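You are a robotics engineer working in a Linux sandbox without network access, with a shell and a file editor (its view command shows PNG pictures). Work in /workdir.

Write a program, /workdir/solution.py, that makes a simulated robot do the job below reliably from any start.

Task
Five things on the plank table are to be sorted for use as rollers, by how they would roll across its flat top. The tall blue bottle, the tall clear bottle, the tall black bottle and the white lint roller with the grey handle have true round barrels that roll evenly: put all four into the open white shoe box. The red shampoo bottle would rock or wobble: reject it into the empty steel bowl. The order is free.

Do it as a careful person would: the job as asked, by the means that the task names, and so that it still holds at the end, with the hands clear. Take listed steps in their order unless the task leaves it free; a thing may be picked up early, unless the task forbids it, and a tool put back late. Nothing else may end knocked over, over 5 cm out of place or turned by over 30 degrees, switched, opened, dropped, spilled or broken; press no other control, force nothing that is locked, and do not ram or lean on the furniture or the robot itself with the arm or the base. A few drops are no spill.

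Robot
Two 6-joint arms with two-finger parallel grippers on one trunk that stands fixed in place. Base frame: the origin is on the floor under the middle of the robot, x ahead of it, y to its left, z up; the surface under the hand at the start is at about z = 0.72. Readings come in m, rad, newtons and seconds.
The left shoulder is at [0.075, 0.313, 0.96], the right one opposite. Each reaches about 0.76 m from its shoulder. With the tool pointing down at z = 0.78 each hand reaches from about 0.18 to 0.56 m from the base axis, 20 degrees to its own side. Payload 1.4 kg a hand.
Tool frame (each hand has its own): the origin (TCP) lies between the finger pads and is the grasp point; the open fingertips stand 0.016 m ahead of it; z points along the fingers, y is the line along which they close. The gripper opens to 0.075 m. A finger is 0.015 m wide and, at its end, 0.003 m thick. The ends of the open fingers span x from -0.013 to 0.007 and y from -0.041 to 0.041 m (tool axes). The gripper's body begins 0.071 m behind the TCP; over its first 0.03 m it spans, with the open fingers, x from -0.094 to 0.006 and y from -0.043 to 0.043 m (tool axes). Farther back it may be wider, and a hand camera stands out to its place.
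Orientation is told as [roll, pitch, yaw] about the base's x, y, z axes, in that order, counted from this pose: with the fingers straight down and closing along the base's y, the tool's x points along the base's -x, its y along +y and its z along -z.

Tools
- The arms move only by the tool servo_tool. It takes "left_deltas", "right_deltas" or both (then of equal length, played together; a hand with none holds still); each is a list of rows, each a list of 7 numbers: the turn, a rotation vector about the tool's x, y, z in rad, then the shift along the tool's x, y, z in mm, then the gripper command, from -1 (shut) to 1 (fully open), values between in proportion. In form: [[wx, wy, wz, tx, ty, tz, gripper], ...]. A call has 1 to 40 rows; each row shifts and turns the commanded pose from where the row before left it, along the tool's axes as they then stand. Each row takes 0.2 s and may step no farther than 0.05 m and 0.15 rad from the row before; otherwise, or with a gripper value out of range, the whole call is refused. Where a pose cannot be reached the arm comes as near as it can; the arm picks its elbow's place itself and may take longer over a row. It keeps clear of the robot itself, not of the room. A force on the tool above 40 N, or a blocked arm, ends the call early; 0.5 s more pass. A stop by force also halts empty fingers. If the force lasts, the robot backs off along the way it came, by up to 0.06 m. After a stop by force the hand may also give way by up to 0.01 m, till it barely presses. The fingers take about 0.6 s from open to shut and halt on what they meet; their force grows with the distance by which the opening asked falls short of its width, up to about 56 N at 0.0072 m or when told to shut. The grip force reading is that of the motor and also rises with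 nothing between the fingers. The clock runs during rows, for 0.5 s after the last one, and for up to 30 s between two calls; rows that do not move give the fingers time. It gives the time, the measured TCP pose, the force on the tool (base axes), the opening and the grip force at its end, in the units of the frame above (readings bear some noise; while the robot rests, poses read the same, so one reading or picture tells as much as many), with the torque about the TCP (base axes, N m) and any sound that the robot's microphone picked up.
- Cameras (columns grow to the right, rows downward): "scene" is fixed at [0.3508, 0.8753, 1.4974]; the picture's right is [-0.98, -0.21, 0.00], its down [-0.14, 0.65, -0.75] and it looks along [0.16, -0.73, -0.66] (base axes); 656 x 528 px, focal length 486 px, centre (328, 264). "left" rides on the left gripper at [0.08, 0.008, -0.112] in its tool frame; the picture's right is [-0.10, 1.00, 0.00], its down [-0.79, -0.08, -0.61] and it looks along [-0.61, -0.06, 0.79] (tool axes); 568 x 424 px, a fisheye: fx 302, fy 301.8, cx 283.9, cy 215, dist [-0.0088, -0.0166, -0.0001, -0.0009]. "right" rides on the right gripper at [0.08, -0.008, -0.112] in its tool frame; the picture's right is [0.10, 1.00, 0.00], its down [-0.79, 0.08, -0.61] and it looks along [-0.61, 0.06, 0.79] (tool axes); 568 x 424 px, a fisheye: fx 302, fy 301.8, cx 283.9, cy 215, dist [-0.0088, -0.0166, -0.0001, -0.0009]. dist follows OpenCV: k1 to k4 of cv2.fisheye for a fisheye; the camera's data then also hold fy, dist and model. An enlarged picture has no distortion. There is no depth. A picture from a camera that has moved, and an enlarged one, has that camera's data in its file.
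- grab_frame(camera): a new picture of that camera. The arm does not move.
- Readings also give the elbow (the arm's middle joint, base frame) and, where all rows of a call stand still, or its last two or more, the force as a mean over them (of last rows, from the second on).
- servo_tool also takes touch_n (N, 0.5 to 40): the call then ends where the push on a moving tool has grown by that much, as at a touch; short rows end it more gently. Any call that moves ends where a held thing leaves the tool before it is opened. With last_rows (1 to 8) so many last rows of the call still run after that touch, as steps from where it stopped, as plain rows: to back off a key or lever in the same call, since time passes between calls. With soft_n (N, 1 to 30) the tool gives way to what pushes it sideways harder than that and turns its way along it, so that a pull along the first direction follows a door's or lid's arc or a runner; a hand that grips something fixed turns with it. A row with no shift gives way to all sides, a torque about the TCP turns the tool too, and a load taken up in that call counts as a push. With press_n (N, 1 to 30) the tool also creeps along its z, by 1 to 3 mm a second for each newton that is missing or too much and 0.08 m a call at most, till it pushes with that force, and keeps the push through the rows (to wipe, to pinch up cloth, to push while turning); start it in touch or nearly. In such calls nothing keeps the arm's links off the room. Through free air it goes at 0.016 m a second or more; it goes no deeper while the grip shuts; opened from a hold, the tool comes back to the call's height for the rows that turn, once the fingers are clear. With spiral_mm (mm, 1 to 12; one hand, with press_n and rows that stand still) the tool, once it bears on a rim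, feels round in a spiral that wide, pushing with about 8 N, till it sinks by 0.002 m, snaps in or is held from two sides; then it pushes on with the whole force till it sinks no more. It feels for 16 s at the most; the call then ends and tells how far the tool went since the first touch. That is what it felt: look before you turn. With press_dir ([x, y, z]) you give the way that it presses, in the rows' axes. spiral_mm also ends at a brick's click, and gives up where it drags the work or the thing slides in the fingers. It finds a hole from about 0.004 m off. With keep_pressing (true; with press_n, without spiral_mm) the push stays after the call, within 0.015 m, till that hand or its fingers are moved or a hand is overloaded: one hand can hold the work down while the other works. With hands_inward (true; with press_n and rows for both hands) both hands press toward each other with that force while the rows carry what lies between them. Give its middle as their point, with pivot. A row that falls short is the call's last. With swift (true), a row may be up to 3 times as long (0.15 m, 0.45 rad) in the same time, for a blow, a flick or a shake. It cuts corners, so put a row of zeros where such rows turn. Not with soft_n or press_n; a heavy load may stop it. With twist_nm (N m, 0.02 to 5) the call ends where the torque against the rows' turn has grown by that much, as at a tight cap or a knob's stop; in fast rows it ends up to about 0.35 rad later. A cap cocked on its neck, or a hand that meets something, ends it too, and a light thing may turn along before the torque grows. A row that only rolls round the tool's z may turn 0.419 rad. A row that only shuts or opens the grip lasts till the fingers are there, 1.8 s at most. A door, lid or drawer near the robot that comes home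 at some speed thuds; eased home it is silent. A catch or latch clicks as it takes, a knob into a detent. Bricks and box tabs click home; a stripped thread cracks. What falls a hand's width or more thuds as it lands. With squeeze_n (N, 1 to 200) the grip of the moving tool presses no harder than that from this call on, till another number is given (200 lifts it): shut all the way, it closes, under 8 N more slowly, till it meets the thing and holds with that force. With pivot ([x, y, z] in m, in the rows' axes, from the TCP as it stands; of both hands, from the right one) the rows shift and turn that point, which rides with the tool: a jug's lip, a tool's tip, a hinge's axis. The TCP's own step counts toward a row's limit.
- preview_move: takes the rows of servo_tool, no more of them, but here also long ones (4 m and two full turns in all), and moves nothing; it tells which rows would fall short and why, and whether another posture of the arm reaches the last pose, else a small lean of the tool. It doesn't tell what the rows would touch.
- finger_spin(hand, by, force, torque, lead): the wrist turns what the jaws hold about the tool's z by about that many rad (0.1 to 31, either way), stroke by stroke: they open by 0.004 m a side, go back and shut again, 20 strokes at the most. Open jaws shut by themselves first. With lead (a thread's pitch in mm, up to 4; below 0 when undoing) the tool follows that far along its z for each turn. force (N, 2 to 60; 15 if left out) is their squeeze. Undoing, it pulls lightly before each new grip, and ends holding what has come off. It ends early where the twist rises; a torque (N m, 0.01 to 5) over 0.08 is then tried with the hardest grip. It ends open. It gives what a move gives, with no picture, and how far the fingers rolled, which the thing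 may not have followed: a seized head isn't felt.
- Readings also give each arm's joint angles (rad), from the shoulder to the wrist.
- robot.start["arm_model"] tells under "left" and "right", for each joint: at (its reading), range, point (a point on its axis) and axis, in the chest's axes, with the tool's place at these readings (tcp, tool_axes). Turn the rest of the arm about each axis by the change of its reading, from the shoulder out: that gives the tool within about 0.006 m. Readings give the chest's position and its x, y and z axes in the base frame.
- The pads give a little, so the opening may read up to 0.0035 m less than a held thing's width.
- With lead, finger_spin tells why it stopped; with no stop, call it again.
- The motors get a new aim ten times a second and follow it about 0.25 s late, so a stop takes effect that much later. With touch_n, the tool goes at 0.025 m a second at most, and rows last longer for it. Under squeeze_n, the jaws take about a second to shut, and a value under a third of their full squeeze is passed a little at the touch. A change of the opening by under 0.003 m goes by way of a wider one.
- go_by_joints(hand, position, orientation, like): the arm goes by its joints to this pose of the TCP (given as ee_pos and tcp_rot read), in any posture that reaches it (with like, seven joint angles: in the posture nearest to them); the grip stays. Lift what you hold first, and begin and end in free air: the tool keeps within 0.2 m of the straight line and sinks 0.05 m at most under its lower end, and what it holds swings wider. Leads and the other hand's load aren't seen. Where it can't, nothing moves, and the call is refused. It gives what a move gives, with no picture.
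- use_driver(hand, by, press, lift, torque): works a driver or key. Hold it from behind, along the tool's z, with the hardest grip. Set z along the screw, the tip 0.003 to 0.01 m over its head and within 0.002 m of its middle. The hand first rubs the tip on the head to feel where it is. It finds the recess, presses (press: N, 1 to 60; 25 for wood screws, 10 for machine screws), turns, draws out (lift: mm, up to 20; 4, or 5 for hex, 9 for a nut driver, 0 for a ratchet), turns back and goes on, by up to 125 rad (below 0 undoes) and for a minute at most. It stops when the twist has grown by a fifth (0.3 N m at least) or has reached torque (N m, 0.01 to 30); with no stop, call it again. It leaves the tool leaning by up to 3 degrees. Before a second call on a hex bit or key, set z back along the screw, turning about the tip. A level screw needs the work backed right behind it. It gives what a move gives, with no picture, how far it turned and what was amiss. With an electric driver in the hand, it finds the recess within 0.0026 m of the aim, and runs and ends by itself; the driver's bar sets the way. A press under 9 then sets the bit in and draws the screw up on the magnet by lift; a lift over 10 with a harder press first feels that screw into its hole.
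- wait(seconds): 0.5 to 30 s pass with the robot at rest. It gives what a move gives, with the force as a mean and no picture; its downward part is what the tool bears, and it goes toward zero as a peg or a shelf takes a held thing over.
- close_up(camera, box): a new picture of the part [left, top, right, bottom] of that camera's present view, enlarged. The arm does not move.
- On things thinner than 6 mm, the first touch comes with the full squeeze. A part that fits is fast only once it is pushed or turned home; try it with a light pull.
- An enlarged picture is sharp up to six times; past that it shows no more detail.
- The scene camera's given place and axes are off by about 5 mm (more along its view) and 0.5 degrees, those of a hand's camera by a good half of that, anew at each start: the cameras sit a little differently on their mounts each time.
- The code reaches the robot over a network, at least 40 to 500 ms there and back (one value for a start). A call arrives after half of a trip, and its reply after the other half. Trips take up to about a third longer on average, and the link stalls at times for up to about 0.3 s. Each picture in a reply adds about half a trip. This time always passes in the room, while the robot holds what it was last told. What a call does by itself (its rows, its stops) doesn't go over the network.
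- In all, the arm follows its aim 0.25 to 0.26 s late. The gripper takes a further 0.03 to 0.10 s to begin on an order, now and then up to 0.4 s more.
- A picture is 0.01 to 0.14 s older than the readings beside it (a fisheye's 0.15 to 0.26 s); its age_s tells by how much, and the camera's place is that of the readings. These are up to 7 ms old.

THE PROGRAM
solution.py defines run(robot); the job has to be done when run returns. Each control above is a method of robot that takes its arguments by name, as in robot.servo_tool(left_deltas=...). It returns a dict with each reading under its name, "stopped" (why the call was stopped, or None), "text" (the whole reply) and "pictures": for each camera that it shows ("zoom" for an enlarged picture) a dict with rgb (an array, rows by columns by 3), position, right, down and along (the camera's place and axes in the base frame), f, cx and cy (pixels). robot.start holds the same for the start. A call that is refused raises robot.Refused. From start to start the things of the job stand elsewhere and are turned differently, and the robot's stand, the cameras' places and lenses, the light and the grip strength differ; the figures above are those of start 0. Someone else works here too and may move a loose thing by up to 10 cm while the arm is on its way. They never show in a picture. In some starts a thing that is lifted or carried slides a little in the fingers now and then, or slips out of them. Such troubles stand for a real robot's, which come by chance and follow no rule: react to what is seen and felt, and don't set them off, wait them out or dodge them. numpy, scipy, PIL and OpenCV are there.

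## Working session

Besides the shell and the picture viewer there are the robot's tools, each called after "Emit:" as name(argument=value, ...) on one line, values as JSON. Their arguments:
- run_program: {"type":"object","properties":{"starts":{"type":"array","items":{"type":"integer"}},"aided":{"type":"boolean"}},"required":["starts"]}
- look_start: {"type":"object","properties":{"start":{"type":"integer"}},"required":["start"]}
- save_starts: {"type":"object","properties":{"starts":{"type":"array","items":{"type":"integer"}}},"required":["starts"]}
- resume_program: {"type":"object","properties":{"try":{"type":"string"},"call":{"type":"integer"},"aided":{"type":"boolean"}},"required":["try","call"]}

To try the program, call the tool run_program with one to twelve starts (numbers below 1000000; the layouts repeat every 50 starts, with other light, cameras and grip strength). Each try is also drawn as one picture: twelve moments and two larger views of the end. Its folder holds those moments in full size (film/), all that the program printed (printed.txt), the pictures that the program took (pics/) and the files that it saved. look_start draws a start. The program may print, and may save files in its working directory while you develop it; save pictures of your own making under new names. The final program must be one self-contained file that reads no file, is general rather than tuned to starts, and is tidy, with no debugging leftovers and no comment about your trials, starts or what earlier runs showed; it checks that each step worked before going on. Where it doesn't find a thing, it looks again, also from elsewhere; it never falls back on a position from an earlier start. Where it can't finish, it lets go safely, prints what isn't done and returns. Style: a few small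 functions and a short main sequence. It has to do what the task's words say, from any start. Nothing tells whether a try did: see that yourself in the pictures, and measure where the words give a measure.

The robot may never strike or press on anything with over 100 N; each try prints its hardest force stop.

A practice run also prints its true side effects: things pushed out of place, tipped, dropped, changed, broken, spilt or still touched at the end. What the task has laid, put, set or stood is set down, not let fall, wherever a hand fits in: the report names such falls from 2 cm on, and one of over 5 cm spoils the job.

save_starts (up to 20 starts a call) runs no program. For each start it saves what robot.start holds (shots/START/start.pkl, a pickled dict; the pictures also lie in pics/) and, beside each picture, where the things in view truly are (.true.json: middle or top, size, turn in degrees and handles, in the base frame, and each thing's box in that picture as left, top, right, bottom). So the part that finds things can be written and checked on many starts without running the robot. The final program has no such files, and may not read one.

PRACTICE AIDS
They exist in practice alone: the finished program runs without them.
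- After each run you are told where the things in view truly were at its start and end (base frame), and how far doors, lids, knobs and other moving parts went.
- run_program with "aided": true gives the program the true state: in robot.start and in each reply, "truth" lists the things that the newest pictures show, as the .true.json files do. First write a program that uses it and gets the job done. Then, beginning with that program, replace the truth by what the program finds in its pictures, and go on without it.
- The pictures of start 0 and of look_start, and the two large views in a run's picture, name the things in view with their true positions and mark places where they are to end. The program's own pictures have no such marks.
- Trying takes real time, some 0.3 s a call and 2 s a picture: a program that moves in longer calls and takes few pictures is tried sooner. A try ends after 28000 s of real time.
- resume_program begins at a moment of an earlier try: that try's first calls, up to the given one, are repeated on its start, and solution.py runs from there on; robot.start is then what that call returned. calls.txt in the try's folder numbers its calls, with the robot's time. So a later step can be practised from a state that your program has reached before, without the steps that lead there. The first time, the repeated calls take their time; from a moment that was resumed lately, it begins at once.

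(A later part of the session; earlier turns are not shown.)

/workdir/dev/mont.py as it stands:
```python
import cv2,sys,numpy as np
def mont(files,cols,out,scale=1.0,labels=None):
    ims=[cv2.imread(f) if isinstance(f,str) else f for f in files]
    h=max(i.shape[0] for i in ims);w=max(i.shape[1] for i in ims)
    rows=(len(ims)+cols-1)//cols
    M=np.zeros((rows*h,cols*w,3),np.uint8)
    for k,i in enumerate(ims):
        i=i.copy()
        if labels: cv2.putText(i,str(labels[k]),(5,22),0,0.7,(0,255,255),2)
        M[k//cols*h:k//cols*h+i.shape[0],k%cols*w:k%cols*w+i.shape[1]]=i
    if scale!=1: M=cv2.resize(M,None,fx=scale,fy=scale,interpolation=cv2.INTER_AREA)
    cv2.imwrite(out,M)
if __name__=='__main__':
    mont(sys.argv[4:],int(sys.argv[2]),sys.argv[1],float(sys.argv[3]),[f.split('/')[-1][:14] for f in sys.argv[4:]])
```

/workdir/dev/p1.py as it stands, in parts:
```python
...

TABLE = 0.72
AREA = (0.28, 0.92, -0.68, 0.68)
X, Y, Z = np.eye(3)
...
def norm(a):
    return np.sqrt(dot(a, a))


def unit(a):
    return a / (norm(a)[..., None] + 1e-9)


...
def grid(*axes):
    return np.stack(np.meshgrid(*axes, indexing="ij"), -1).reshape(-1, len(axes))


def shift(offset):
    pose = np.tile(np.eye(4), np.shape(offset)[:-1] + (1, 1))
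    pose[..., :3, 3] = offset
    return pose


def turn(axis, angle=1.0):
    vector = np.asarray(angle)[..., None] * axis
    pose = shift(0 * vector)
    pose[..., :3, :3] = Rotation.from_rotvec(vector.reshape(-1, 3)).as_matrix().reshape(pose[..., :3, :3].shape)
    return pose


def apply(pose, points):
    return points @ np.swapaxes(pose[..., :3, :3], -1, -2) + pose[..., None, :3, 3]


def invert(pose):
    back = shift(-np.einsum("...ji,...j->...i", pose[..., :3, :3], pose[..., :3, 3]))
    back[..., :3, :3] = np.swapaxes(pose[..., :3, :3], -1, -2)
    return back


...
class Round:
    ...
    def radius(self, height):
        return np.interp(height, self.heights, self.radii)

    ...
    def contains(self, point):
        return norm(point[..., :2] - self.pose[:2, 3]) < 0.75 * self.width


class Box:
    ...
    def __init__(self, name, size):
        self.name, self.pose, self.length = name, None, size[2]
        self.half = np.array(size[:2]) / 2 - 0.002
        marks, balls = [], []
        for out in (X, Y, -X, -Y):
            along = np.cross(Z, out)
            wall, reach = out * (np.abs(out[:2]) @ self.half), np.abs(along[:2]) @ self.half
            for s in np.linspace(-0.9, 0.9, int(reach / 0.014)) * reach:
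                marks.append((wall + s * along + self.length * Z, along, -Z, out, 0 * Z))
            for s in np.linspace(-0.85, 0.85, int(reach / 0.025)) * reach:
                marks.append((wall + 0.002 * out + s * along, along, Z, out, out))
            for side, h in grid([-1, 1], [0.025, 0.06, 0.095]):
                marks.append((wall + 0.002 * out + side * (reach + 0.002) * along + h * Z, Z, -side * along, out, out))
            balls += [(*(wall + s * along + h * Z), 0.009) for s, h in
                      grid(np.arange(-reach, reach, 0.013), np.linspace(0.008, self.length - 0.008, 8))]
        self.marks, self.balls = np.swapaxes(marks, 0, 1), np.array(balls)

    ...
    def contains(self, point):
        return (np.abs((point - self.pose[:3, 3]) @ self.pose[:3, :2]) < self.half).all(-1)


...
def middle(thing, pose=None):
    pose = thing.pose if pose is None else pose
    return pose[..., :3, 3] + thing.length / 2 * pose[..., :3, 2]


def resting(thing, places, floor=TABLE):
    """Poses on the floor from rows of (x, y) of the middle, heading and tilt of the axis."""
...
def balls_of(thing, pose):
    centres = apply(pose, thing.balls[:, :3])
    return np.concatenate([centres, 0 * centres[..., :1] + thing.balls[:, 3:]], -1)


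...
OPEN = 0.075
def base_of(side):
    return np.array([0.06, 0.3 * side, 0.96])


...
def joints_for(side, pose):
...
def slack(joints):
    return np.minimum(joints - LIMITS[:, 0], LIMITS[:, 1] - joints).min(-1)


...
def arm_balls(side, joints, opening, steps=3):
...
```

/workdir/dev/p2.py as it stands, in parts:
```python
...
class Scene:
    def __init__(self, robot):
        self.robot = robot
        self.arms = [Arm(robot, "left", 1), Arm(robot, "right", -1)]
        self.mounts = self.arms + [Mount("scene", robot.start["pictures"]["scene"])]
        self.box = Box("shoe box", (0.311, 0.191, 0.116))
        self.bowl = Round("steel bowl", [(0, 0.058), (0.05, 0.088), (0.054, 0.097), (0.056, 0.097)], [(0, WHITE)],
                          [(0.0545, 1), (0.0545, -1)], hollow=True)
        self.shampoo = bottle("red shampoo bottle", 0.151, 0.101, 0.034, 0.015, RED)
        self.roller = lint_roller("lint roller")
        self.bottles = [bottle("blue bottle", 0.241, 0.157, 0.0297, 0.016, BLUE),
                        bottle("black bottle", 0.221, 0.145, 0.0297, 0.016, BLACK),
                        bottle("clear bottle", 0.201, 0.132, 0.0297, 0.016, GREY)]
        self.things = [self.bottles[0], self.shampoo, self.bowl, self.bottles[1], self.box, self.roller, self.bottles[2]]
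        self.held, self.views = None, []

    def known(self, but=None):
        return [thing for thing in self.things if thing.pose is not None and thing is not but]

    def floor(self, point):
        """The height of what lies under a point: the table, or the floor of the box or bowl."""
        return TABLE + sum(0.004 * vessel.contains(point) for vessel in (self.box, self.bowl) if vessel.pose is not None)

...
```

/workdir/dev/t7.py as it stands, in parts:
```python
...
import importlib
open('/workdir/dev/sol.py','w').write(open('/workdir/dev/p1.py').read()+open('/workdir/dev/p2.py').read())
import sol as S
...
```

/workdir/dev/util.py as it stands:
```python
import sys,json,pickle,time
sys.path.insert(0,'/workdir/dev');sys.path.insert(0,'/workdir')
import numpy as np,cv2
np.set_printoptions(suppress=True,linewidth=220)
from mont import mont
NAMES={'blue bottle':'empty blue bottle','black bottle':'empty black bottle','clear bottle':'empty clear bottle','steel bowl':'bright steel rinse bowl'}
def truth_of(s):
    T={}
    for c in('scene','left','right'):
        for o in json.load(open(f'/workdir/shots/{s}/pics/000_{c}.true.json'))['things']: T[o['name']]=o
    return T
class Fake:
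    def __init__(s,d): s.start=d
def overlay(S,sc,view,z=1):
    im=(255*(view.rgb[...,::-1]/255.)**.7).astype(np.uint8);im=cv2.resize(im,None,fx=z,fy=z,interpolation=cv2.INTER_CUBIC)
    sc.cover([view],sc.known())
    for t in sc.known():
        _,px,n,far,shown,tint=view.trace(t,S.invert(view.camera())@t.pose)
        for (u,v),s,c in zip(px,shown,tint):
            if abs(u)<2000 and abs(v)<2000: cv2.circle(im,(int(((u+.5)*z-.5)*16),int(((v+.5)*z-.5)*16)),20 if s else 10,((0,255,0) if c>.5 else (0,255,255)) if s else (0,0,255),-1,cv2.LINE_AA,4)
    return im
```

View /workdir/dev/m1.png

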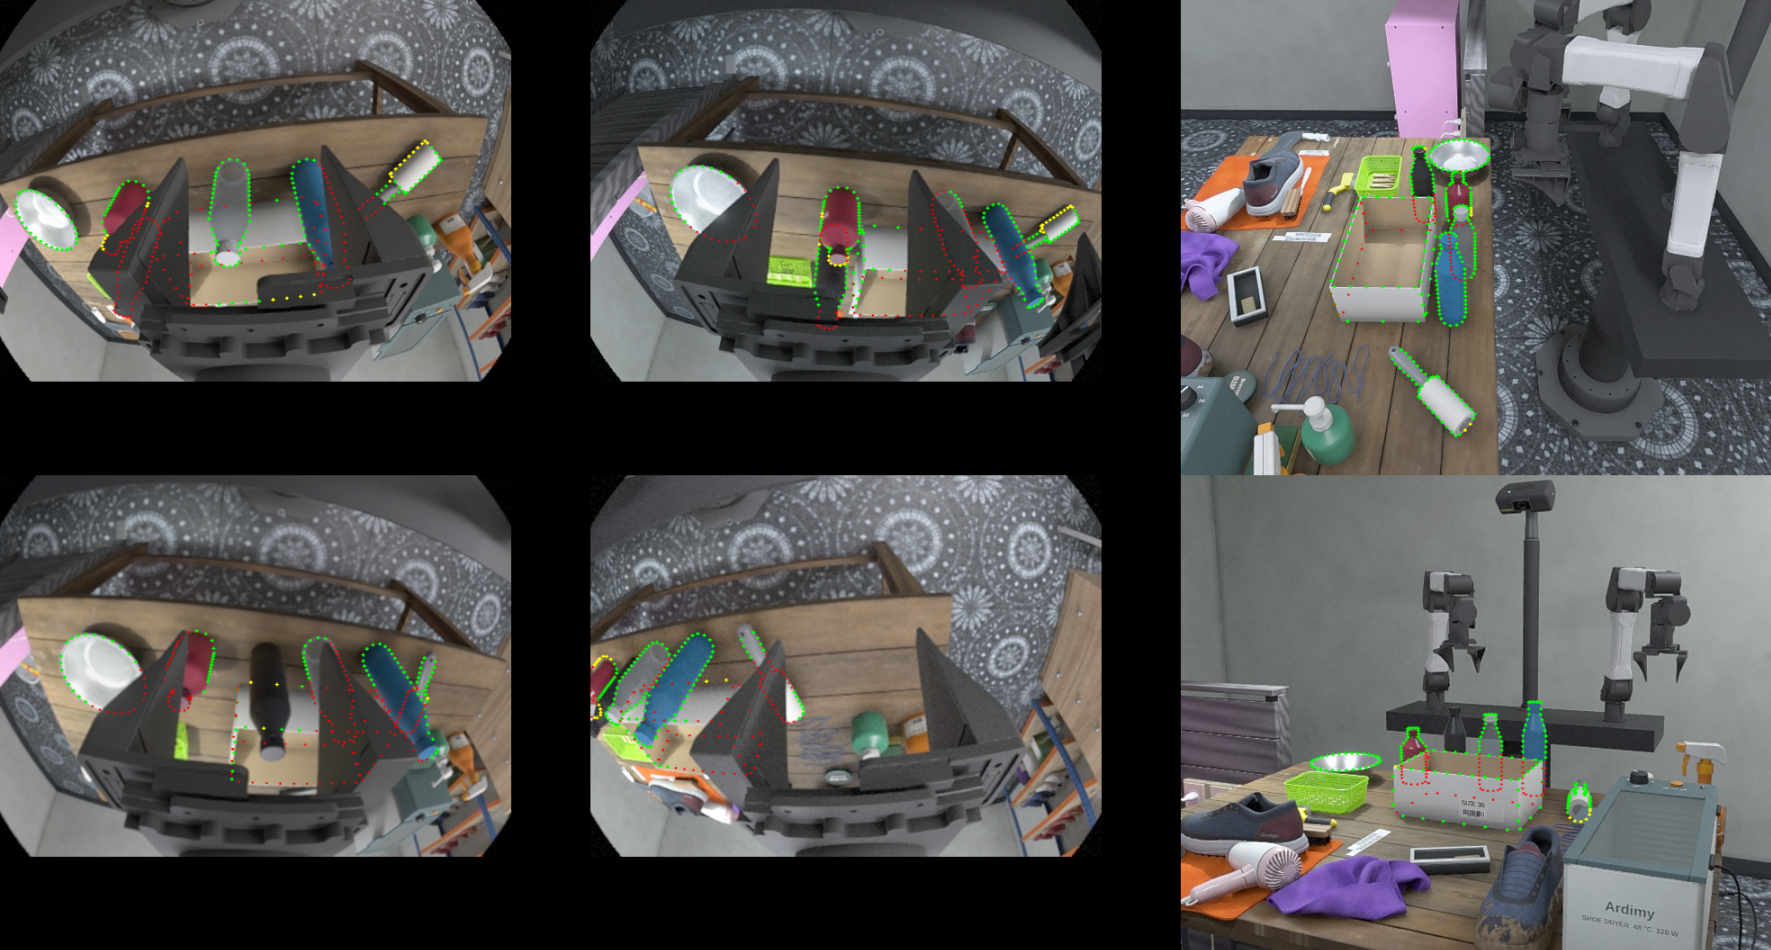

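View /workdir/runs/005_start10/film.png

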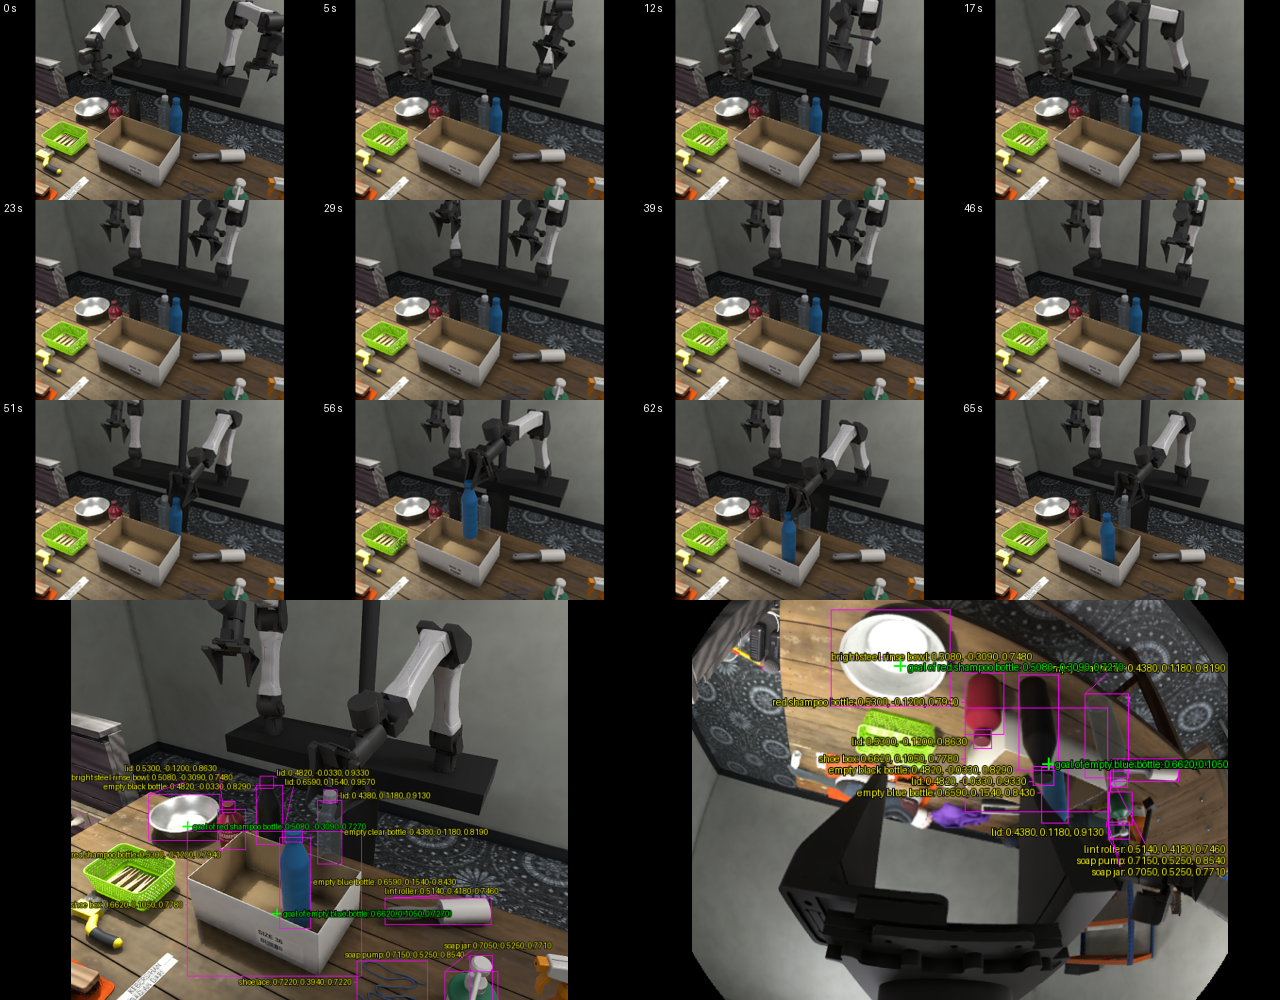

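```bash
cd /workdir/dev; cat > t8.py <<'EOF'
from util import *
L=[];names={}
for s in range(30):
    d=pickle.load(open(f'/workdir/shots/{s}/start.pkl','rb'));T=truth_of(s)
    L.append([*d['left_ee_pos'],*d['right_ee_pos'],*d['left_tcp_rot'],*d['right_tcp_rot']])
    for n,o in T.items(): names.setdefault(n,[]).append([*o['centre'],*o['size']])
L=np.array(L);print(L.min(0).round(2));print(L.max(0).round(2))
for n,v in names.items():
    v=np.array(v);print('%-26s'%n,len(v),v[:,:3].min(0),v[:,:3].max(0),np.median(v[:,3:],0))
print(truth_of(3)['lint roller'],truth_of(3)['shoe box'])
print([k for k in d]);print(d['left_joint angles'])
EOF
python3 t8.py
```

```text
Traceback (most recent call last):
  File "/workdir/dev/t8.py", line 6, in <module>
    for n,o in T.items(): names.setdefault(n,[]).append([*o['centre'],*o['size']])
                                                                       ~^^^^^^^^
KeyError: 'size'
```

```bash
cd /workdir/dev; sed -i "s/\*o\['size'\]/*o.get('size',[0,0,0])/" t8.py; python3 t8.py
```

```text
[ 0.23  0.1   1.02  0.25 -0.3   0.88 -0.01 -0.01 -0.01 -0.01 -0.02 -0.01]
[ 0.3   0.5   1.03  0.4  -0.08  1.03  0.02  0.01  0.    0.01  0.01  0.01]
lint roller                30 [0.444 0.295 0.746] [0.599 0.444 0.746] [0.217 0.051 0.051]
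shoe box                   30 [0.612 0.038 0.778] [0.712 0.207 0.778] [0.311 0.191 0.116]
empty black bottle         30 [ 0.42  -0.159  0.829] [0.602 0.148 0.829] [0.06  0.06  0.218]
empty clear bottle         30 [0.391 0.018 0.819] [0.551 0.151 0.819] [0.06  0.06  0.198]
empty blue bottle          30 [0.414 0.116 0.839] [0.565 0.252 0.839] [0.06  0.06  0.238]
red shampoo bottle         30 [ 0.387 -0.247  0.794] [ 0.653 -0.009  0.794] [0.068 0.068 0.148]
bright steel rinse bowl    30 [ 0.463 -0.438  0.748] [ 0.602 -0.218  0.748] [0.194 0.194 0.056]
lid                        30 [ 0.414 -0.247  0.863] [0.653 0.233 0.953] [0.032 0.032 0.016]
clothes peg jaw            5 [ 0.708 -0.304  0.729] [ 0.758 -0.196  0.729] [0. 0. 0.]
clothes peg                6 [ 0.701 -0.297  0.729] [ 0.754 -0.166  0.729] [0.072 0.007 0.01 ]
green basket               8 [ 0.702 -0.244  0.751] [ 0.802 -0.194  0.751] [0.181 0.121 0.062]
soap pump                  2 [0.665 0.475 0.854] [0.665 0.475 0.854] [0. 0. 0.]
stain remover spray trigger 1 [0.675 0.556 0.9  ] [0.675 0.556 0.9  ] [0. 0. 0.]
{'name': 'lint roller', 'centre': [0.548, 0.424, 0.746], 'size': [0.217, 0.051, 0.051], 'yaw': 136.0, 'tilt': 0, 'foot_top_z': [0.72, 0.771], 'handles': [[0.588, 0.385, 0.746]], 'box': [482, 229, 543, 278]} {'name': 'shoe box', 'centre': [0.662, 0.105, 0.778], 'size': [0.311, 0.191, 0.116], 'yaw': 90.0, 'tilt': 0, 'foot_top_z': [0.72, 0.836], 'box': [291, 245, 465, 352]}
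['stopped', 'text', 't', 'left_ee_pos', 'left_tcp_rot', 'left_wrist_force', 'left_moment', 'left_gripper_width', 'left_grasp_force', 'left_joint angles', 'left_elbow', 'right_ee_pos', 'right_tcp_rot', 'right_wrist_force', 'right_moment', 'right_gripper_width', 'right_grasp_force', 'right_joint angles', 'right_elbow', 'chest position', 'chest axes', 'pictures', 'arm_model']
[0.461, 0.148, 0.0, 1.478, 1.515, 1.574, 0.457]
```

```bash
cd /workdir/dev; python3 - <<'EOF'
import re
s=open('p1.py').read()
# drop the signed-distance methods: the planner works on balls alone
s=re.sub(r"    def gap\(self, points\):\n(        .*\n)+\n","",s)
s=s.replace("""            balls += [(*(wall + s * along + h * Z), 0.009) for s, h in
                      grid(np.arange(-reach, reach, 0.013), np.linspace(0.008, self.length - 0.008, 8))]""",
"""            balls += [(*(wall + s * along + h * Z), 0.005) for s, h in
                      grid(np.arange(-reach, reach, 0.009), np.linspace(0.004, self.length - 0.004, 13))]""")
open('p1.py','w').write(s)
EOF
cat > p3.py <<'EOF'


# ---------------------------------------------------------------- planning

ROOMY, TIGHT = 0.025, 0.006


class Room:
    """How far each point of the work space is from the nearest of these balls."""

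    LOW, CELLS, STEP, RANGE = np.array([0.1, -0.75, 0.7]), np.array([175, 300, 110]), 0.005, 0.075

    def __init__(self, balls):
        self.gaps = np.full(self.CELLS, self.RANGE, np.float32)
        for *centre, radius in balls:
            low, high = (self.cell(np.array(centre) + side * (radius + self.RANGE)) for side in (-1, 1))
            x, y, z = (np.float32(self.LOW[k] + self.STEP * np.arange(low[k], high[k]) - centre[k]) ** 2 for k in range(3))
            part = self.gaps[tuple(map(slice, low, high))]
            np.minimum(part, np.sqrt(x[:, None, None] + y[:, None] + z) - np.float32(radius), out=part)

    def cell(self, points):
        return np.clip((points - self.LOW) / self.STEP + 0.5, 0, self.CELLS - 1).astype(int)

    def clearance(self, balls):
        return (self.gaps[tuple(np.moveaxis(self.cell(balls[..., :3]), -1, 0))] - balls[..., 3]).min(-1)

    def ease(self, side, joints, opening):
        """The margin that an arm has to things, to the table and to its joints' limits, in m."""
        balls = arm_balls(side, joints, opening)
        over_table = (balls[..., 2] - balls[..., 3]).min(-1) - TABLE
        return np.min([self.clearance(balls), 4 * over_table, 0.012 + 0.1 * slack(joints)], 0)


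def grips_of(thing):
    """Tool poses in a thing's frame, and the opening that each needs."""
    heights, angles = grid(thing.holds, np.radians([-20, -5, 10, 25, 40, 55, 125, 140, 155, 170, 185])).T
    grips = shift(heights[:, None] * Z) @ turn(Y, np.pi / 2 + angles) @ shift(0.003 * X)
    return grips, np.minimum(2 * thing.radius(heights) + 0.034, OPEN)


def access(scene, room, arm, thing, poses, grips, openings):
    """For each pose of a thing and each grip: the tool pose that best takes it there or leaves it, and its margin."""
    tools = poses[:, None, None] @ turn(Z, np.arange(0, 2 * np.pi, np.pi / 14)) @ grips[:, None]
    lifts = shift(scene.rise(thing, poses)[:, None, None] * np.linspace(0, 1, 3)[:, None] * Z)
    free = room.clearance(balls_of(thing, lifts @ poses[:, None])).min(-1) + 0.008
    margins = np.where((slack(joints_for(arm.side, tools)) > 0) & (free > 0)[:, None, None], free[:, None, None], -1)
    for grip, opening in enumerate(openings):
        pose, spin = np.nonzero(margins[:, grip] > 0)
        tool = tools[pose, grip, spin][:, None]
        joints = joints_for(arm.side, np.concatenate([lifts[pose] @ tool, tool @ shift([[0, 0, -BACK / 2], [0, 0, -BACK]])], 1))
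        margin = np.minimum(room.ease(arm.side, joints, opening).min(-1), np.minimum(free[pose], ROOMY))
        margins[pose, grip, spin] = np.where(slack(joints).min(-1) > 0, margin - 0.001 * norm(joints[:, 0, 4:]), -1)
    best = margins.argmax(-1)
    return np.take_along_axis(tools, best[..., None, None, None], 2)[:, :, 0], margins.max(-1)


def goals_for(scene, thing):
    """The poses that a thing may end in, and a small bonus for those that keep the box's handiest corner free."""
    vessel = scene.vessel(thing)
    if thing is scene.shampoo:
        local = shift(grid([-0.01, 0, 0.01], [-0.01, 0, 0.01], [0]))
        return vessel.pose @ shift(FLOOR * Z) @ local, -0.3 * norm(local[:, :3, 3])
    if thing is scene.roller:
        corners = grid([-1, 1], [-1, 1], [0])
        local = turn(unit(np.cross(Z, corners)), 0.28)
        local[:, :2, 3] = corners[:, :2] * (vessel.half - thing.width - 0.014) - 0.104 * local[:, :2, 2]
        local[:, 2, 3] = 0.003
        return vessel.pose @ shift(FLOOR * Z) @ local, np.zeros(4)
    x, y = vessel.half - thing.width - 0.02
    poses = vessel.pose @ shift(grid(np.linspace(-x, x, 11), np.linspace(-y, y, 4), [FLOOR]))
    far = norm(poses[:, :2, 3] - base_of(1)[:2])
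    return poses, FAR * (far - far.max())


def stages_for(scene, thing):
    """Poses on the table close to where a thing lies, turned every way."""
    places = grid(np.arange(-2, 3) * 0.035, np.arange(-2, 3) * 0.035, np.arange(0, 2 * np.pi, np.pi / 8), [np.pi / 2])
    places[:, :2] += middle(thing)[:2]
    poses = resting(thing, places)
    return poses[np.minimum(poses[:, 0, 3], places[:, 0]) > scene.edge]


def plan_for(scene, thing):
    """How to move a thing: (margin, arm, tool pose, opening, stages). With stages it is only laid handier."""
    grips, openings = grips_of(thing)
    rooms = [scene.room(arm, thing) for arm in scene.arms]

    def reach(poses):
        tools, margins = zip(*(access(scene, room, arm, thing, poses, grips, openings) for room, arm in zip(rooms, scene.arms)))
        return np.array(tools), np.array(margins)

    def plan(margins, stages):
        arm, grip = np.unravel_index(margins.argmax(), margins.shape)
        return margins.max(), scene.arms[arm], tools[arm, 0, grip], openings[grip], stages

    tools, now = reach(thing.pose[None])
    goals, bonus = goals_for(scene, thing)
    ends = reach(goals)[1]
    direct = plan((np.minimum(now, ends) + bonus[:, None] * (np.minimum(now, ends) > TIGHT)).max(1), None)
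    if direct[0] > 0.015 or thing.pose[2, 2] > 0.9:
        return direct
    stages = stages_for(scene, thing)
    between = reach(stages)[1]
    onward = np.minimum(between, ends.max(1, keepdims=True)).max((0, 2)) - 0.02 * norm(middle(thing, stages) - middle(thing))
    staged = plan(np.minimum(np.minimum(now, between), onward[:, None]).max(1), (stages, onward))
    return staged if staged[0] > direct[0] + 0.004 else direct
EOF
python3 - <<'EOF'
s=open('/workdir/dev/p2.py').read()
s=s.replace('''    def floor(self, point):''','''    def vessel(self, thing):
        return self.bowl if thing is self.shampoo else self.box

    def rise(self, thing, poses):
        """How far a thing is lifted straight up from these poses."""
        return np.max([0.05 + (vessel.length - 0.025) * vessel.contains(middle(thing, poses))
                       for vessel in (self.box, self.bowl) if vessel.pose is not None], 0)

    def room(self, arm, thing):
        others = [balls_of(other, other.pose) for other in self.known(but=thing)]
        return Room(np.vstack([self.clutter, *others, *(other.balls(2) for other in self.arms if other is not arm)]))

    def floor(self, point):''')
s=s.replace("self.held, self.views = None, []","self.held, self.views, self.clutter = None, [], np.zeros((0, 4))")
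open('/workdir/dev/p2.py','w').write(s)
s=open('/workdir/dev/p1.py').read()
s=s.replace("TABLE = 0.72\n","TABLE, FLOOR, BACK, FAR = 0.72, 0.004, 0.07, 0.04\n")
open('/workdir/dev/p1.py','w').write(s)
EOF
cat > build.py <<'EOF'
import os
def build():
    src=''.join(open(f'/workdir/dev/{p}.py').read() for p in('p1','p2','p3','p4') if os.path.exists(f'/workdir/dev/{p}.py'))
    open('/workdir/dev/sol.py','w').write(src)
    return src
EOF
cat > t9.py <<'EOF'
from util import *
from build import build;build()
import sol as S
from scipy.spatial.transform import Rotation as Rot
def true_pose(t,o):
    c=np.array(o['centre']);y=np.radians(o['yaw'])
    if t.name=='lint roller': return S.resting(t,np.array([c[0],c[1],y+np.pi,np.pi/2]))
    return S.shift([c[0],c[1],.72])@S.turn(S.Z,y if t.name=='shoe box' else 0.)
def park(side): return S.shift([.3,.28*side,1.1])@S.turn(S.Z,-.25*side)@S.turn(S.Y,np.pi-.4)
def setup(s):
    d=pickle.load(open(f'/workdir/shots/{s}/start.pkl','rb'));T=truth_of(s)
    sc=S.Scene(Fake(d))
    for a in sc.arms: a.reading=park(a.side)
    for t in sc.things: t.pose=true_pose(t,T[NAMES.get(t.name,t.name)])
    sc.edge=min(S.middle(t)[0] for t in sc.things)
    b=sc.box.pose[:3,3]
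    sc.clutter=np.array([[b[0]+.043,b[1]+.42,z,.045] for z in(.76,.8,.84)]+[[b[0]+.09+dx,b[1]-.35+dy,.76,.025] for dx in np.arange(-.04,.05,.02) for dy in np.arange(-.07,.08,.02)])
    return sc
def do(sc,t,plan):
    m,arm,tool,op,st=plan
    grip=S.invert(t.pose)@tool
    goals,bonus=S.goals_for(sc,t) if st is None else st
    tools,mm=S.access(sc,sc.room(arm,t),arm,t,goals,grip[None],[op]);mm=mm[:,0]
    k=np.argmax(mm+bonus*(mm>S.TIGHT) if st is None else np.minimum(mm,bonus));t.pose=goals[k]
    g=np.degrees(np.arctan2(-grip[2,2],-grip[2,0]))%360
    loc=(t.pose[:3,3]-sc.vessel(t).pose[:3,3])*1000
    return '%s %s g%d %2d/%2d%s'%(t.name[:3],arm.name[0],round(g if g<300 else g-360),m*1000,mm[k]*1000,'(%d,%d)'%tuple(loc[:2]) if st is None else ' T')
if __name__=='__main__':
  for s in eval(sys.argv[1]):
    sc=setup(s);t0=time.time();out=[]
    todo=sc.bottles+[sc.shampoo]
    while todo:
        plans=[S.plan_for(sc,t) for t in todo]
        k=int(np.argmax([p[0] for p in plans]));t=todo.pop(k)
        out.append(do(sc,t,plans[k]))
    for k in range(3):
        p=S.plan_for(sc,sc.roller);out.append(do(sc,sc.roller,p))
        if p[4] is None: break
    print('%2d %2ds'%(s,time.time()-t0),' | '.join(out),flush=True)
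EOF
export OMP_NUM_THREADS=1; python3 t9.py "range(0,6)"
```

```text
 0  5s red r g55 24/24(0,0) | blu l g10 23/24(82,-16) | cle l g25 20/24(0,-43) | bla l g25 19/23(21,43) | lin l g10 19/23 T | lin l g10 19/19(-93,35)
 1  5s red r g40 23/24(0,0) | blu r g10 23/24(16,-82) | cle l g25 20/24(13,83) | bla l g10 20/24(-14,0) | lin l g25  4/ 4(-35,93)
 2  5s red r g25 24/24(0,0) | blu l g10 22/24(14,-20) | bla r g10 21/24(-43,-83) | cle l g25 20/24(-14,83) | lin l g155 -17/ 4 T | lin l g-20 -17/-17(33,93)
 3  5s red r g55 24/24(0,0) | blu r g10 23/24(14,-83) | cle l g25 22/23(43,20) | bla l g25 20/24(-14,83) | lin l g-5  5/ 5(33,93)
 4  4s red r g55 24/24(0,0) | bla r g25 23/24(14,-83) | blu l g25 21/24(14,0) | cle l g25 20/23(43,83) | lin l g140 17/17(-33,93)
 5  4s red r g55 24/24(0,0) | blu l g10 23/23(43,-83) | cle l g25 22/24(14,0) | bla l g25 21/23(43,83) | lin l g140 17/17(-33,93)
```

```bash
cd /workdir/dev; python3 - <<'EOF'
s=open('p3.py').read()
s=s.replace("""    far = norm(poses[:, :2, 3] - base_of(1)[:2])
    return poses, FAR * (far - far.max())
""","""    corners = apply(vessel.pose, grid([-1, 1], [-1, 1], [0]) * [*vessel.half, 0])
    far = norm(poses[:, :3, 3] - corners[norm(corners - base_of(1)).argmin()])
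    return poses, FAR * (far - far.max()) - 0.015 * (far < 0.14)
""")
s=s.replace("""(np.minimum(now, ends) + bonus[:, None] * (np.minimum(now, ends) > TIGHT)).max(1)""","merit(np.minimum(now, ends), bonus).max(1)")
s=s.replace("""def plan_for(""","""def merit(margins, bonus):
    return np.where(margins > TIGHT, margins + bonus[:, None], -1)


def plan_for(""")
s=s.replace("ROOMY, TIGHT = 0.025, 0.006","ROOMY, TIGHT = 0.024, 0.006")
open('p3.py','w').write(s)
s=open('t9.py').read()
s=s.replace("k=np.argmax(mm+bonus*(mm>S.TIGHT) if","k=np.argmax(S.merit(mm[:,None],bonus)[:,0] if")
open('t9.py','w').write(s)
EOF
export OMP_NUM_THREADS=1; python3 t9.py "range(0,15)" > o1.txt & sleep 1; python3 t9.py "range(15,30)" > o2.txt; wait; cat o1.txt o2.txt
```

```text
 0  5s red r g55 23/23(0,0) | blu l g10 22/23(82,-16) | cle l g25 20/23(0,-43) | bla l g25 18/23(21,43) | lin l g10 19/22 T | lin l g10 19/19(-93,35)
 1  4s bla r g10 22/23(-12,-104) | red r g55 23/23(0,0) | blu l g10 19/23(14,0) | cle r g-5 10/14(-43,-42) | lin l g155 15/15(-35,93)
 2  5s red r g40 23/23(0,0) | bla r g10 22/23(-14,-83) | blu l g10 19/23(14,0) | cle l g25  4/ 8(-43,-20) | lin l g140 18/21 T | lin l g40 18/18(-33,93)
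 3  5s red r g55 23/23(0,0) | blu r g10 22/23(14,-83) | cle l g25 19/23(43,20) | bla l g25 19/23(-43,-20) | lin l g-20 18/22 T | lin l g25 18/18(-33,93)
 4  4s red r g55 23/23(0,0) | bla r g25 23/23(43,-83) | blu r g25 21/23(-43,-83) | cle l g25 20/23(43,0) | lin l g140 17/17(-33,93)
 5  4s red r g55 23/23(0,0) | blu l g10 23/23(43,-83) | bla r g25 21/23(-43,-83) | cle l g25 19/23(43,20) | lin l g140 17/17(-33,93)
 6  4s red r g40 23/23(0,0) | bla l g25 23/23(43,-83) | cle l g40 21/23(-43,-83) | blu l g25 20/23(43,0) | lin l g140 17/17(-33,93)
 7  5s red r g55 23/23(0,0) | cle l g25 22/23(43,-83) | bla l g40 21/23(-43,-83) | blu l g25 18/23(43,0) | lin l g185 18/22 T | lin l g40 18/18(-33,93)
 8  5s red r g55 23/23(0,0) | bla r g10 21/23(-43,-83) | blu l g10 19/23(43,20) | cle l g25 18/23(-43,0) | lin l g140 18/22 T | lin l g25 18/18(-33,93)
 9  4s red r g55 23/23(0,0) | blu r g10 22/23(14,-83) | cle l g25 19/23(43,20) | bla l g25 19/23(-43,-20) | lin l g140 17/17(-33,93)
10  6s red r g55 23/23(0,0) | blu l g10 23/23(43,-83) | cle l g25 21/23(-43,-83) | bla l g25 19/23(14,0) | lin l g-20 18/22 T | lin l g40 18/18(-33,93)
11  5s red r g55 23/23(0,0) | blu r g10 22/23(14,-83) | bla l g25 19/23(-43,-20) | cle l g25 16/23(43,62) | lin l g-20 17/22 T | lin l g10 18/18(-33,93)
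12  5s red r g55 23/23(0,0) | bla l g25 23/23(43,-83) | cle l g40 21/23(-43,-83) | blu l g25 20/23(43,0) | lin l g-20 18/22 T | lin l g40 18/18(-33,93)
13  5s red r g55 23/23(0,0) | blu r g10 23/23(43,-83) | bla r g25 21/23(-43,-83) | cle l g25 19/23(14,0) | lin l g-5 18/22 T | lin l g25 18/18(-33,93)
14  4s red r g55 23/23(0,0) | bla l g25 22/23(14,-83) | cle r g10 19/23(-43,-20) | blu l g10 18/23(43,0) | lin l g10 18/18(-33,93)
15  5s red r g25 23/23(0,0) | blu l g10 22/23(14,-83) | bla r g25 19/23(-43,-20) | cle l g25 18/23(43,83) | lin l g10 18/20 T | lin l g10 18/18(-33,93)
16  4s red r g40 23/23(0,0) | bla r g25 23/23(43,-83) | blu r g25 21/23(-43,-83) | cle l g25 20/23(43,0) | lin l g25 18/18(-33,93)
17  4s red r g40 23/23(0,0) | bla l g25 23/23(43,-83) | cle l g40 21/23(-43,-83) | blu l g25 16/23(43,0) | lin l g10 18/18(-33,93)
18  5s red r g55 23/23(0,0) | blu l g10 22/23(14,-83) | cle l g25 19/23(-43,-20) | bla l g25 16/23(14,41) | lin l g-20 18/22 T | lin l g25 18/18(-33,93)
19  4s red r g55 23/23(0,0) | blu r g10 23/23(43,-83) | cle l g25 21/23(-43,-83) | bla l g25 19/23(-14,0) | lin l g25 18/18(-33,93)
20  5s red r g40 23/23(0,0) | bla r g10 22/23(-14,-83) | blu l g10 19/23(-14,0) | cle l g-5  3/ 9(43,103) | lin l g170 18/22 T | lin l g25 18/18(-33,93)
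21  4s red r g55 23/23(0,0) | blu l g10 23/23(43,-83) | bla r g25 21/23(-43,-83) | cle l g25 19/23(43,20) | lin l g140 17/17(-33,93)
22  6s red r g55 23/23(0,0) | blu r g10 22/23(43,-83) | cle l g40 21/23(-43,-83) | bla l g25 19/23(43,0) | lin l g10 18/22 T | lin l g40 18/18(-33,93)
23  5s red r g55 23/23(0,0) | bla r g10 21/23(-43,-83) | blu l g10 19/23(43,20) | cle l g25 18/23(-43,0) | lin l g140 18/22 T | lin l g25 18/18(-33,93)
24  5s red r g55 23/23(0,0) | blu l g10 22/23(14,-83) | cle l g25 19/23(43,20) | bla l g25 19/23(-43,-20) | lin l g-20 13/22 T | lin l g10 18/18(-33,93)
25  5s red r g55 23/23(0,0) | bla r g10 21/23(-14,-83) | blu l g10 19/23(-14,0) | cle l g-5  3/ 9(43,103) | lin l g140 18/22 T | lin l g25 18/18(-33,93)
26  4s red r g55 23/24(0,0) | blu l g10 22/23(43,-83) | bla r g10 21/23(-43,-83) | cle l g25 19/23(43,20) | lin l g10 18/18(-33,93)
27  4s red r g40 23/23(0,0) | blu l g10 22/23(0,-84) | cle l g25 19/23(17,17) | bla l g25 17/21(-50,-33) | lin l g10 19/19(-16,98)
28  5s red r g55 23/23(0,0) | bla r g10 22/23(-14,-83) | blu l g10 19/23(14,0) | cle l g25  4/ 8(-43,-20) | lin l g140 18/22 T | lin l g40 18/18(-33,93)
29  4s red r g55 23/23(0,0) | blu l g10 22/23(43,-83) | bla r g10 21/23(-43,-83) | cle l g25 19/23(43,20) | lin l g140 17/17(-33,93)
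```

```bash
cd /workdir/dev; cat > t10.py <<'EOF'
from t9 import *
import itertools
for s in eval(sys.argv[1]):
    res=[]
    for order in itertools.permutations(range(3)):
        sc=setup(s);sc.shampoo.pose=S.goals_for(sc,sc.shampoo)[0][4];ms=[]
        for k in order:
            t=sc.bottles[k];p=S.plan_for(sc,t);ms.append(p[0]);do(sc,t,p)
        res.append('%s %3d'%(''.join('BKC'[k] for k in order),max(min(ms)*1000,-99)))
    print('%2d'%s,' | '.join(res),flush=True)
EOF
export OMP_NUM_THREADS=1; python3 t10.py "range(0,15)" > o1.txt & sleep 1; python3 t10.py "range(15,30)" > o2.txt; wait; cat o1.txt o2.txt
```

```text
 0 BKC  18 | BCK  18 | KBC  17 | KCB  17 | CBK  19 | CKB  19
 1 BKC   6 | BCK  14 | KBC  10 | KCB  18 | CBK  14 | CKB  17
 2 BKC   1 | BCK  12 | KBC   4 | KCB  18 | CBK  12 | CKB  15
 3 BKC  18 | BCK  19 | KBC  18 | KCB  18 | CBK  18 | CKB  18
 4 BKC  20 | BCK  20 | KBC  20 | KCB  20 | CBK  20 | CKB  20
 5 BKC  19 | BCK  19 | KBC  18 | KCB  18 | CBK  18 | CKB  18
 6 BKC  19 | BCK  19 | KBC  19 | KCB  20 | CBK  20 | CKB  20
 7 BKC  19 | BCK  19 | KBC  18 | KCB  17 | CBK  20 | CKB  18
 8 BKC   1 | BCK   8 | KBC  18 | KCB   5 | CBK  12 | CKB  15
 9 BKC  18 | BCK  19 | KBC  18 | KCB  18 | CBK  18 | CKB  18
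10 BKC  19 | BCK  19 | KBC  18 | KCB  15 | CBK  18 | CKB  18
11 BKC  16 | BCK  17 | KBC  16 | KCB  16 | CBK  15 | CKB  15
12 BKC  19 | BCK  19 | KBC  19 | KCB  20 | CBK  20 | CKB  20
13 BKC  19 | BCK  19 | KBC  18 | KCB  18 | CBK -99 | CKB -99
14 BKC  19 | BCK  19 | KBC  18 | KCB  18 | CBK  19 | CKB  16
15 BKC  18 | BCK  18 | KBC  18 | KCB  16 | CBK  19 | CKB  18
16 BKC  20 | BCK  20 | KBC  20 | KCB  20 | CBK  20 | CKB  20
17 BKC  19 | BCK  19 | KBC  18 | KCB  16 | CBK  18 | CKB  16
18 BKC  17 | BCK  16 | KBC  18 | KCB  16 | CBK  17 | CKB  17
19 BKC  19 | BCK  19 | KBC  18 | KCB  16 | CBK  19 | CKB  18
20 BKC   3 | BCK   8 | KBC   3 | KCB  17 | CBK   8 | CKB  14
21 BKC  19 | BCK  19 | KBC  18 | KCB  15 | CBK  18 | CKB  18
22 BKC  19 | BCK  19 | KBC  19 | KCB  19 | CBK  20 | CKB  20
23 BKC  -1 | BCK   8 | KBC  18 | KCB  18 | CBK  12 | CKB  16
24 BKC  18 | BCK  19 | KBC  18 | KCB  18 | CBK  18 | CKB  17
25 BKC   3 | BCK   8 | KBC   3 | KCB  14 | CBK  10 | CKB  14
26 BKC  19 | BCK  19 | KBC  18 | KCB  18 | CBK  19 | CKB  18
27 BKC   9 | BCK  17 | KBC  17 | KCB  14 | CBK  18 | CKB  10
28 BKC   1 | BCK  12 | KBC   4 | KCB  14 | CBK  12 | CKB  13
29 BKC  19 | BCK  19 | KBC  18 | KCB  18 | CBK  19 | CKB  19
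```

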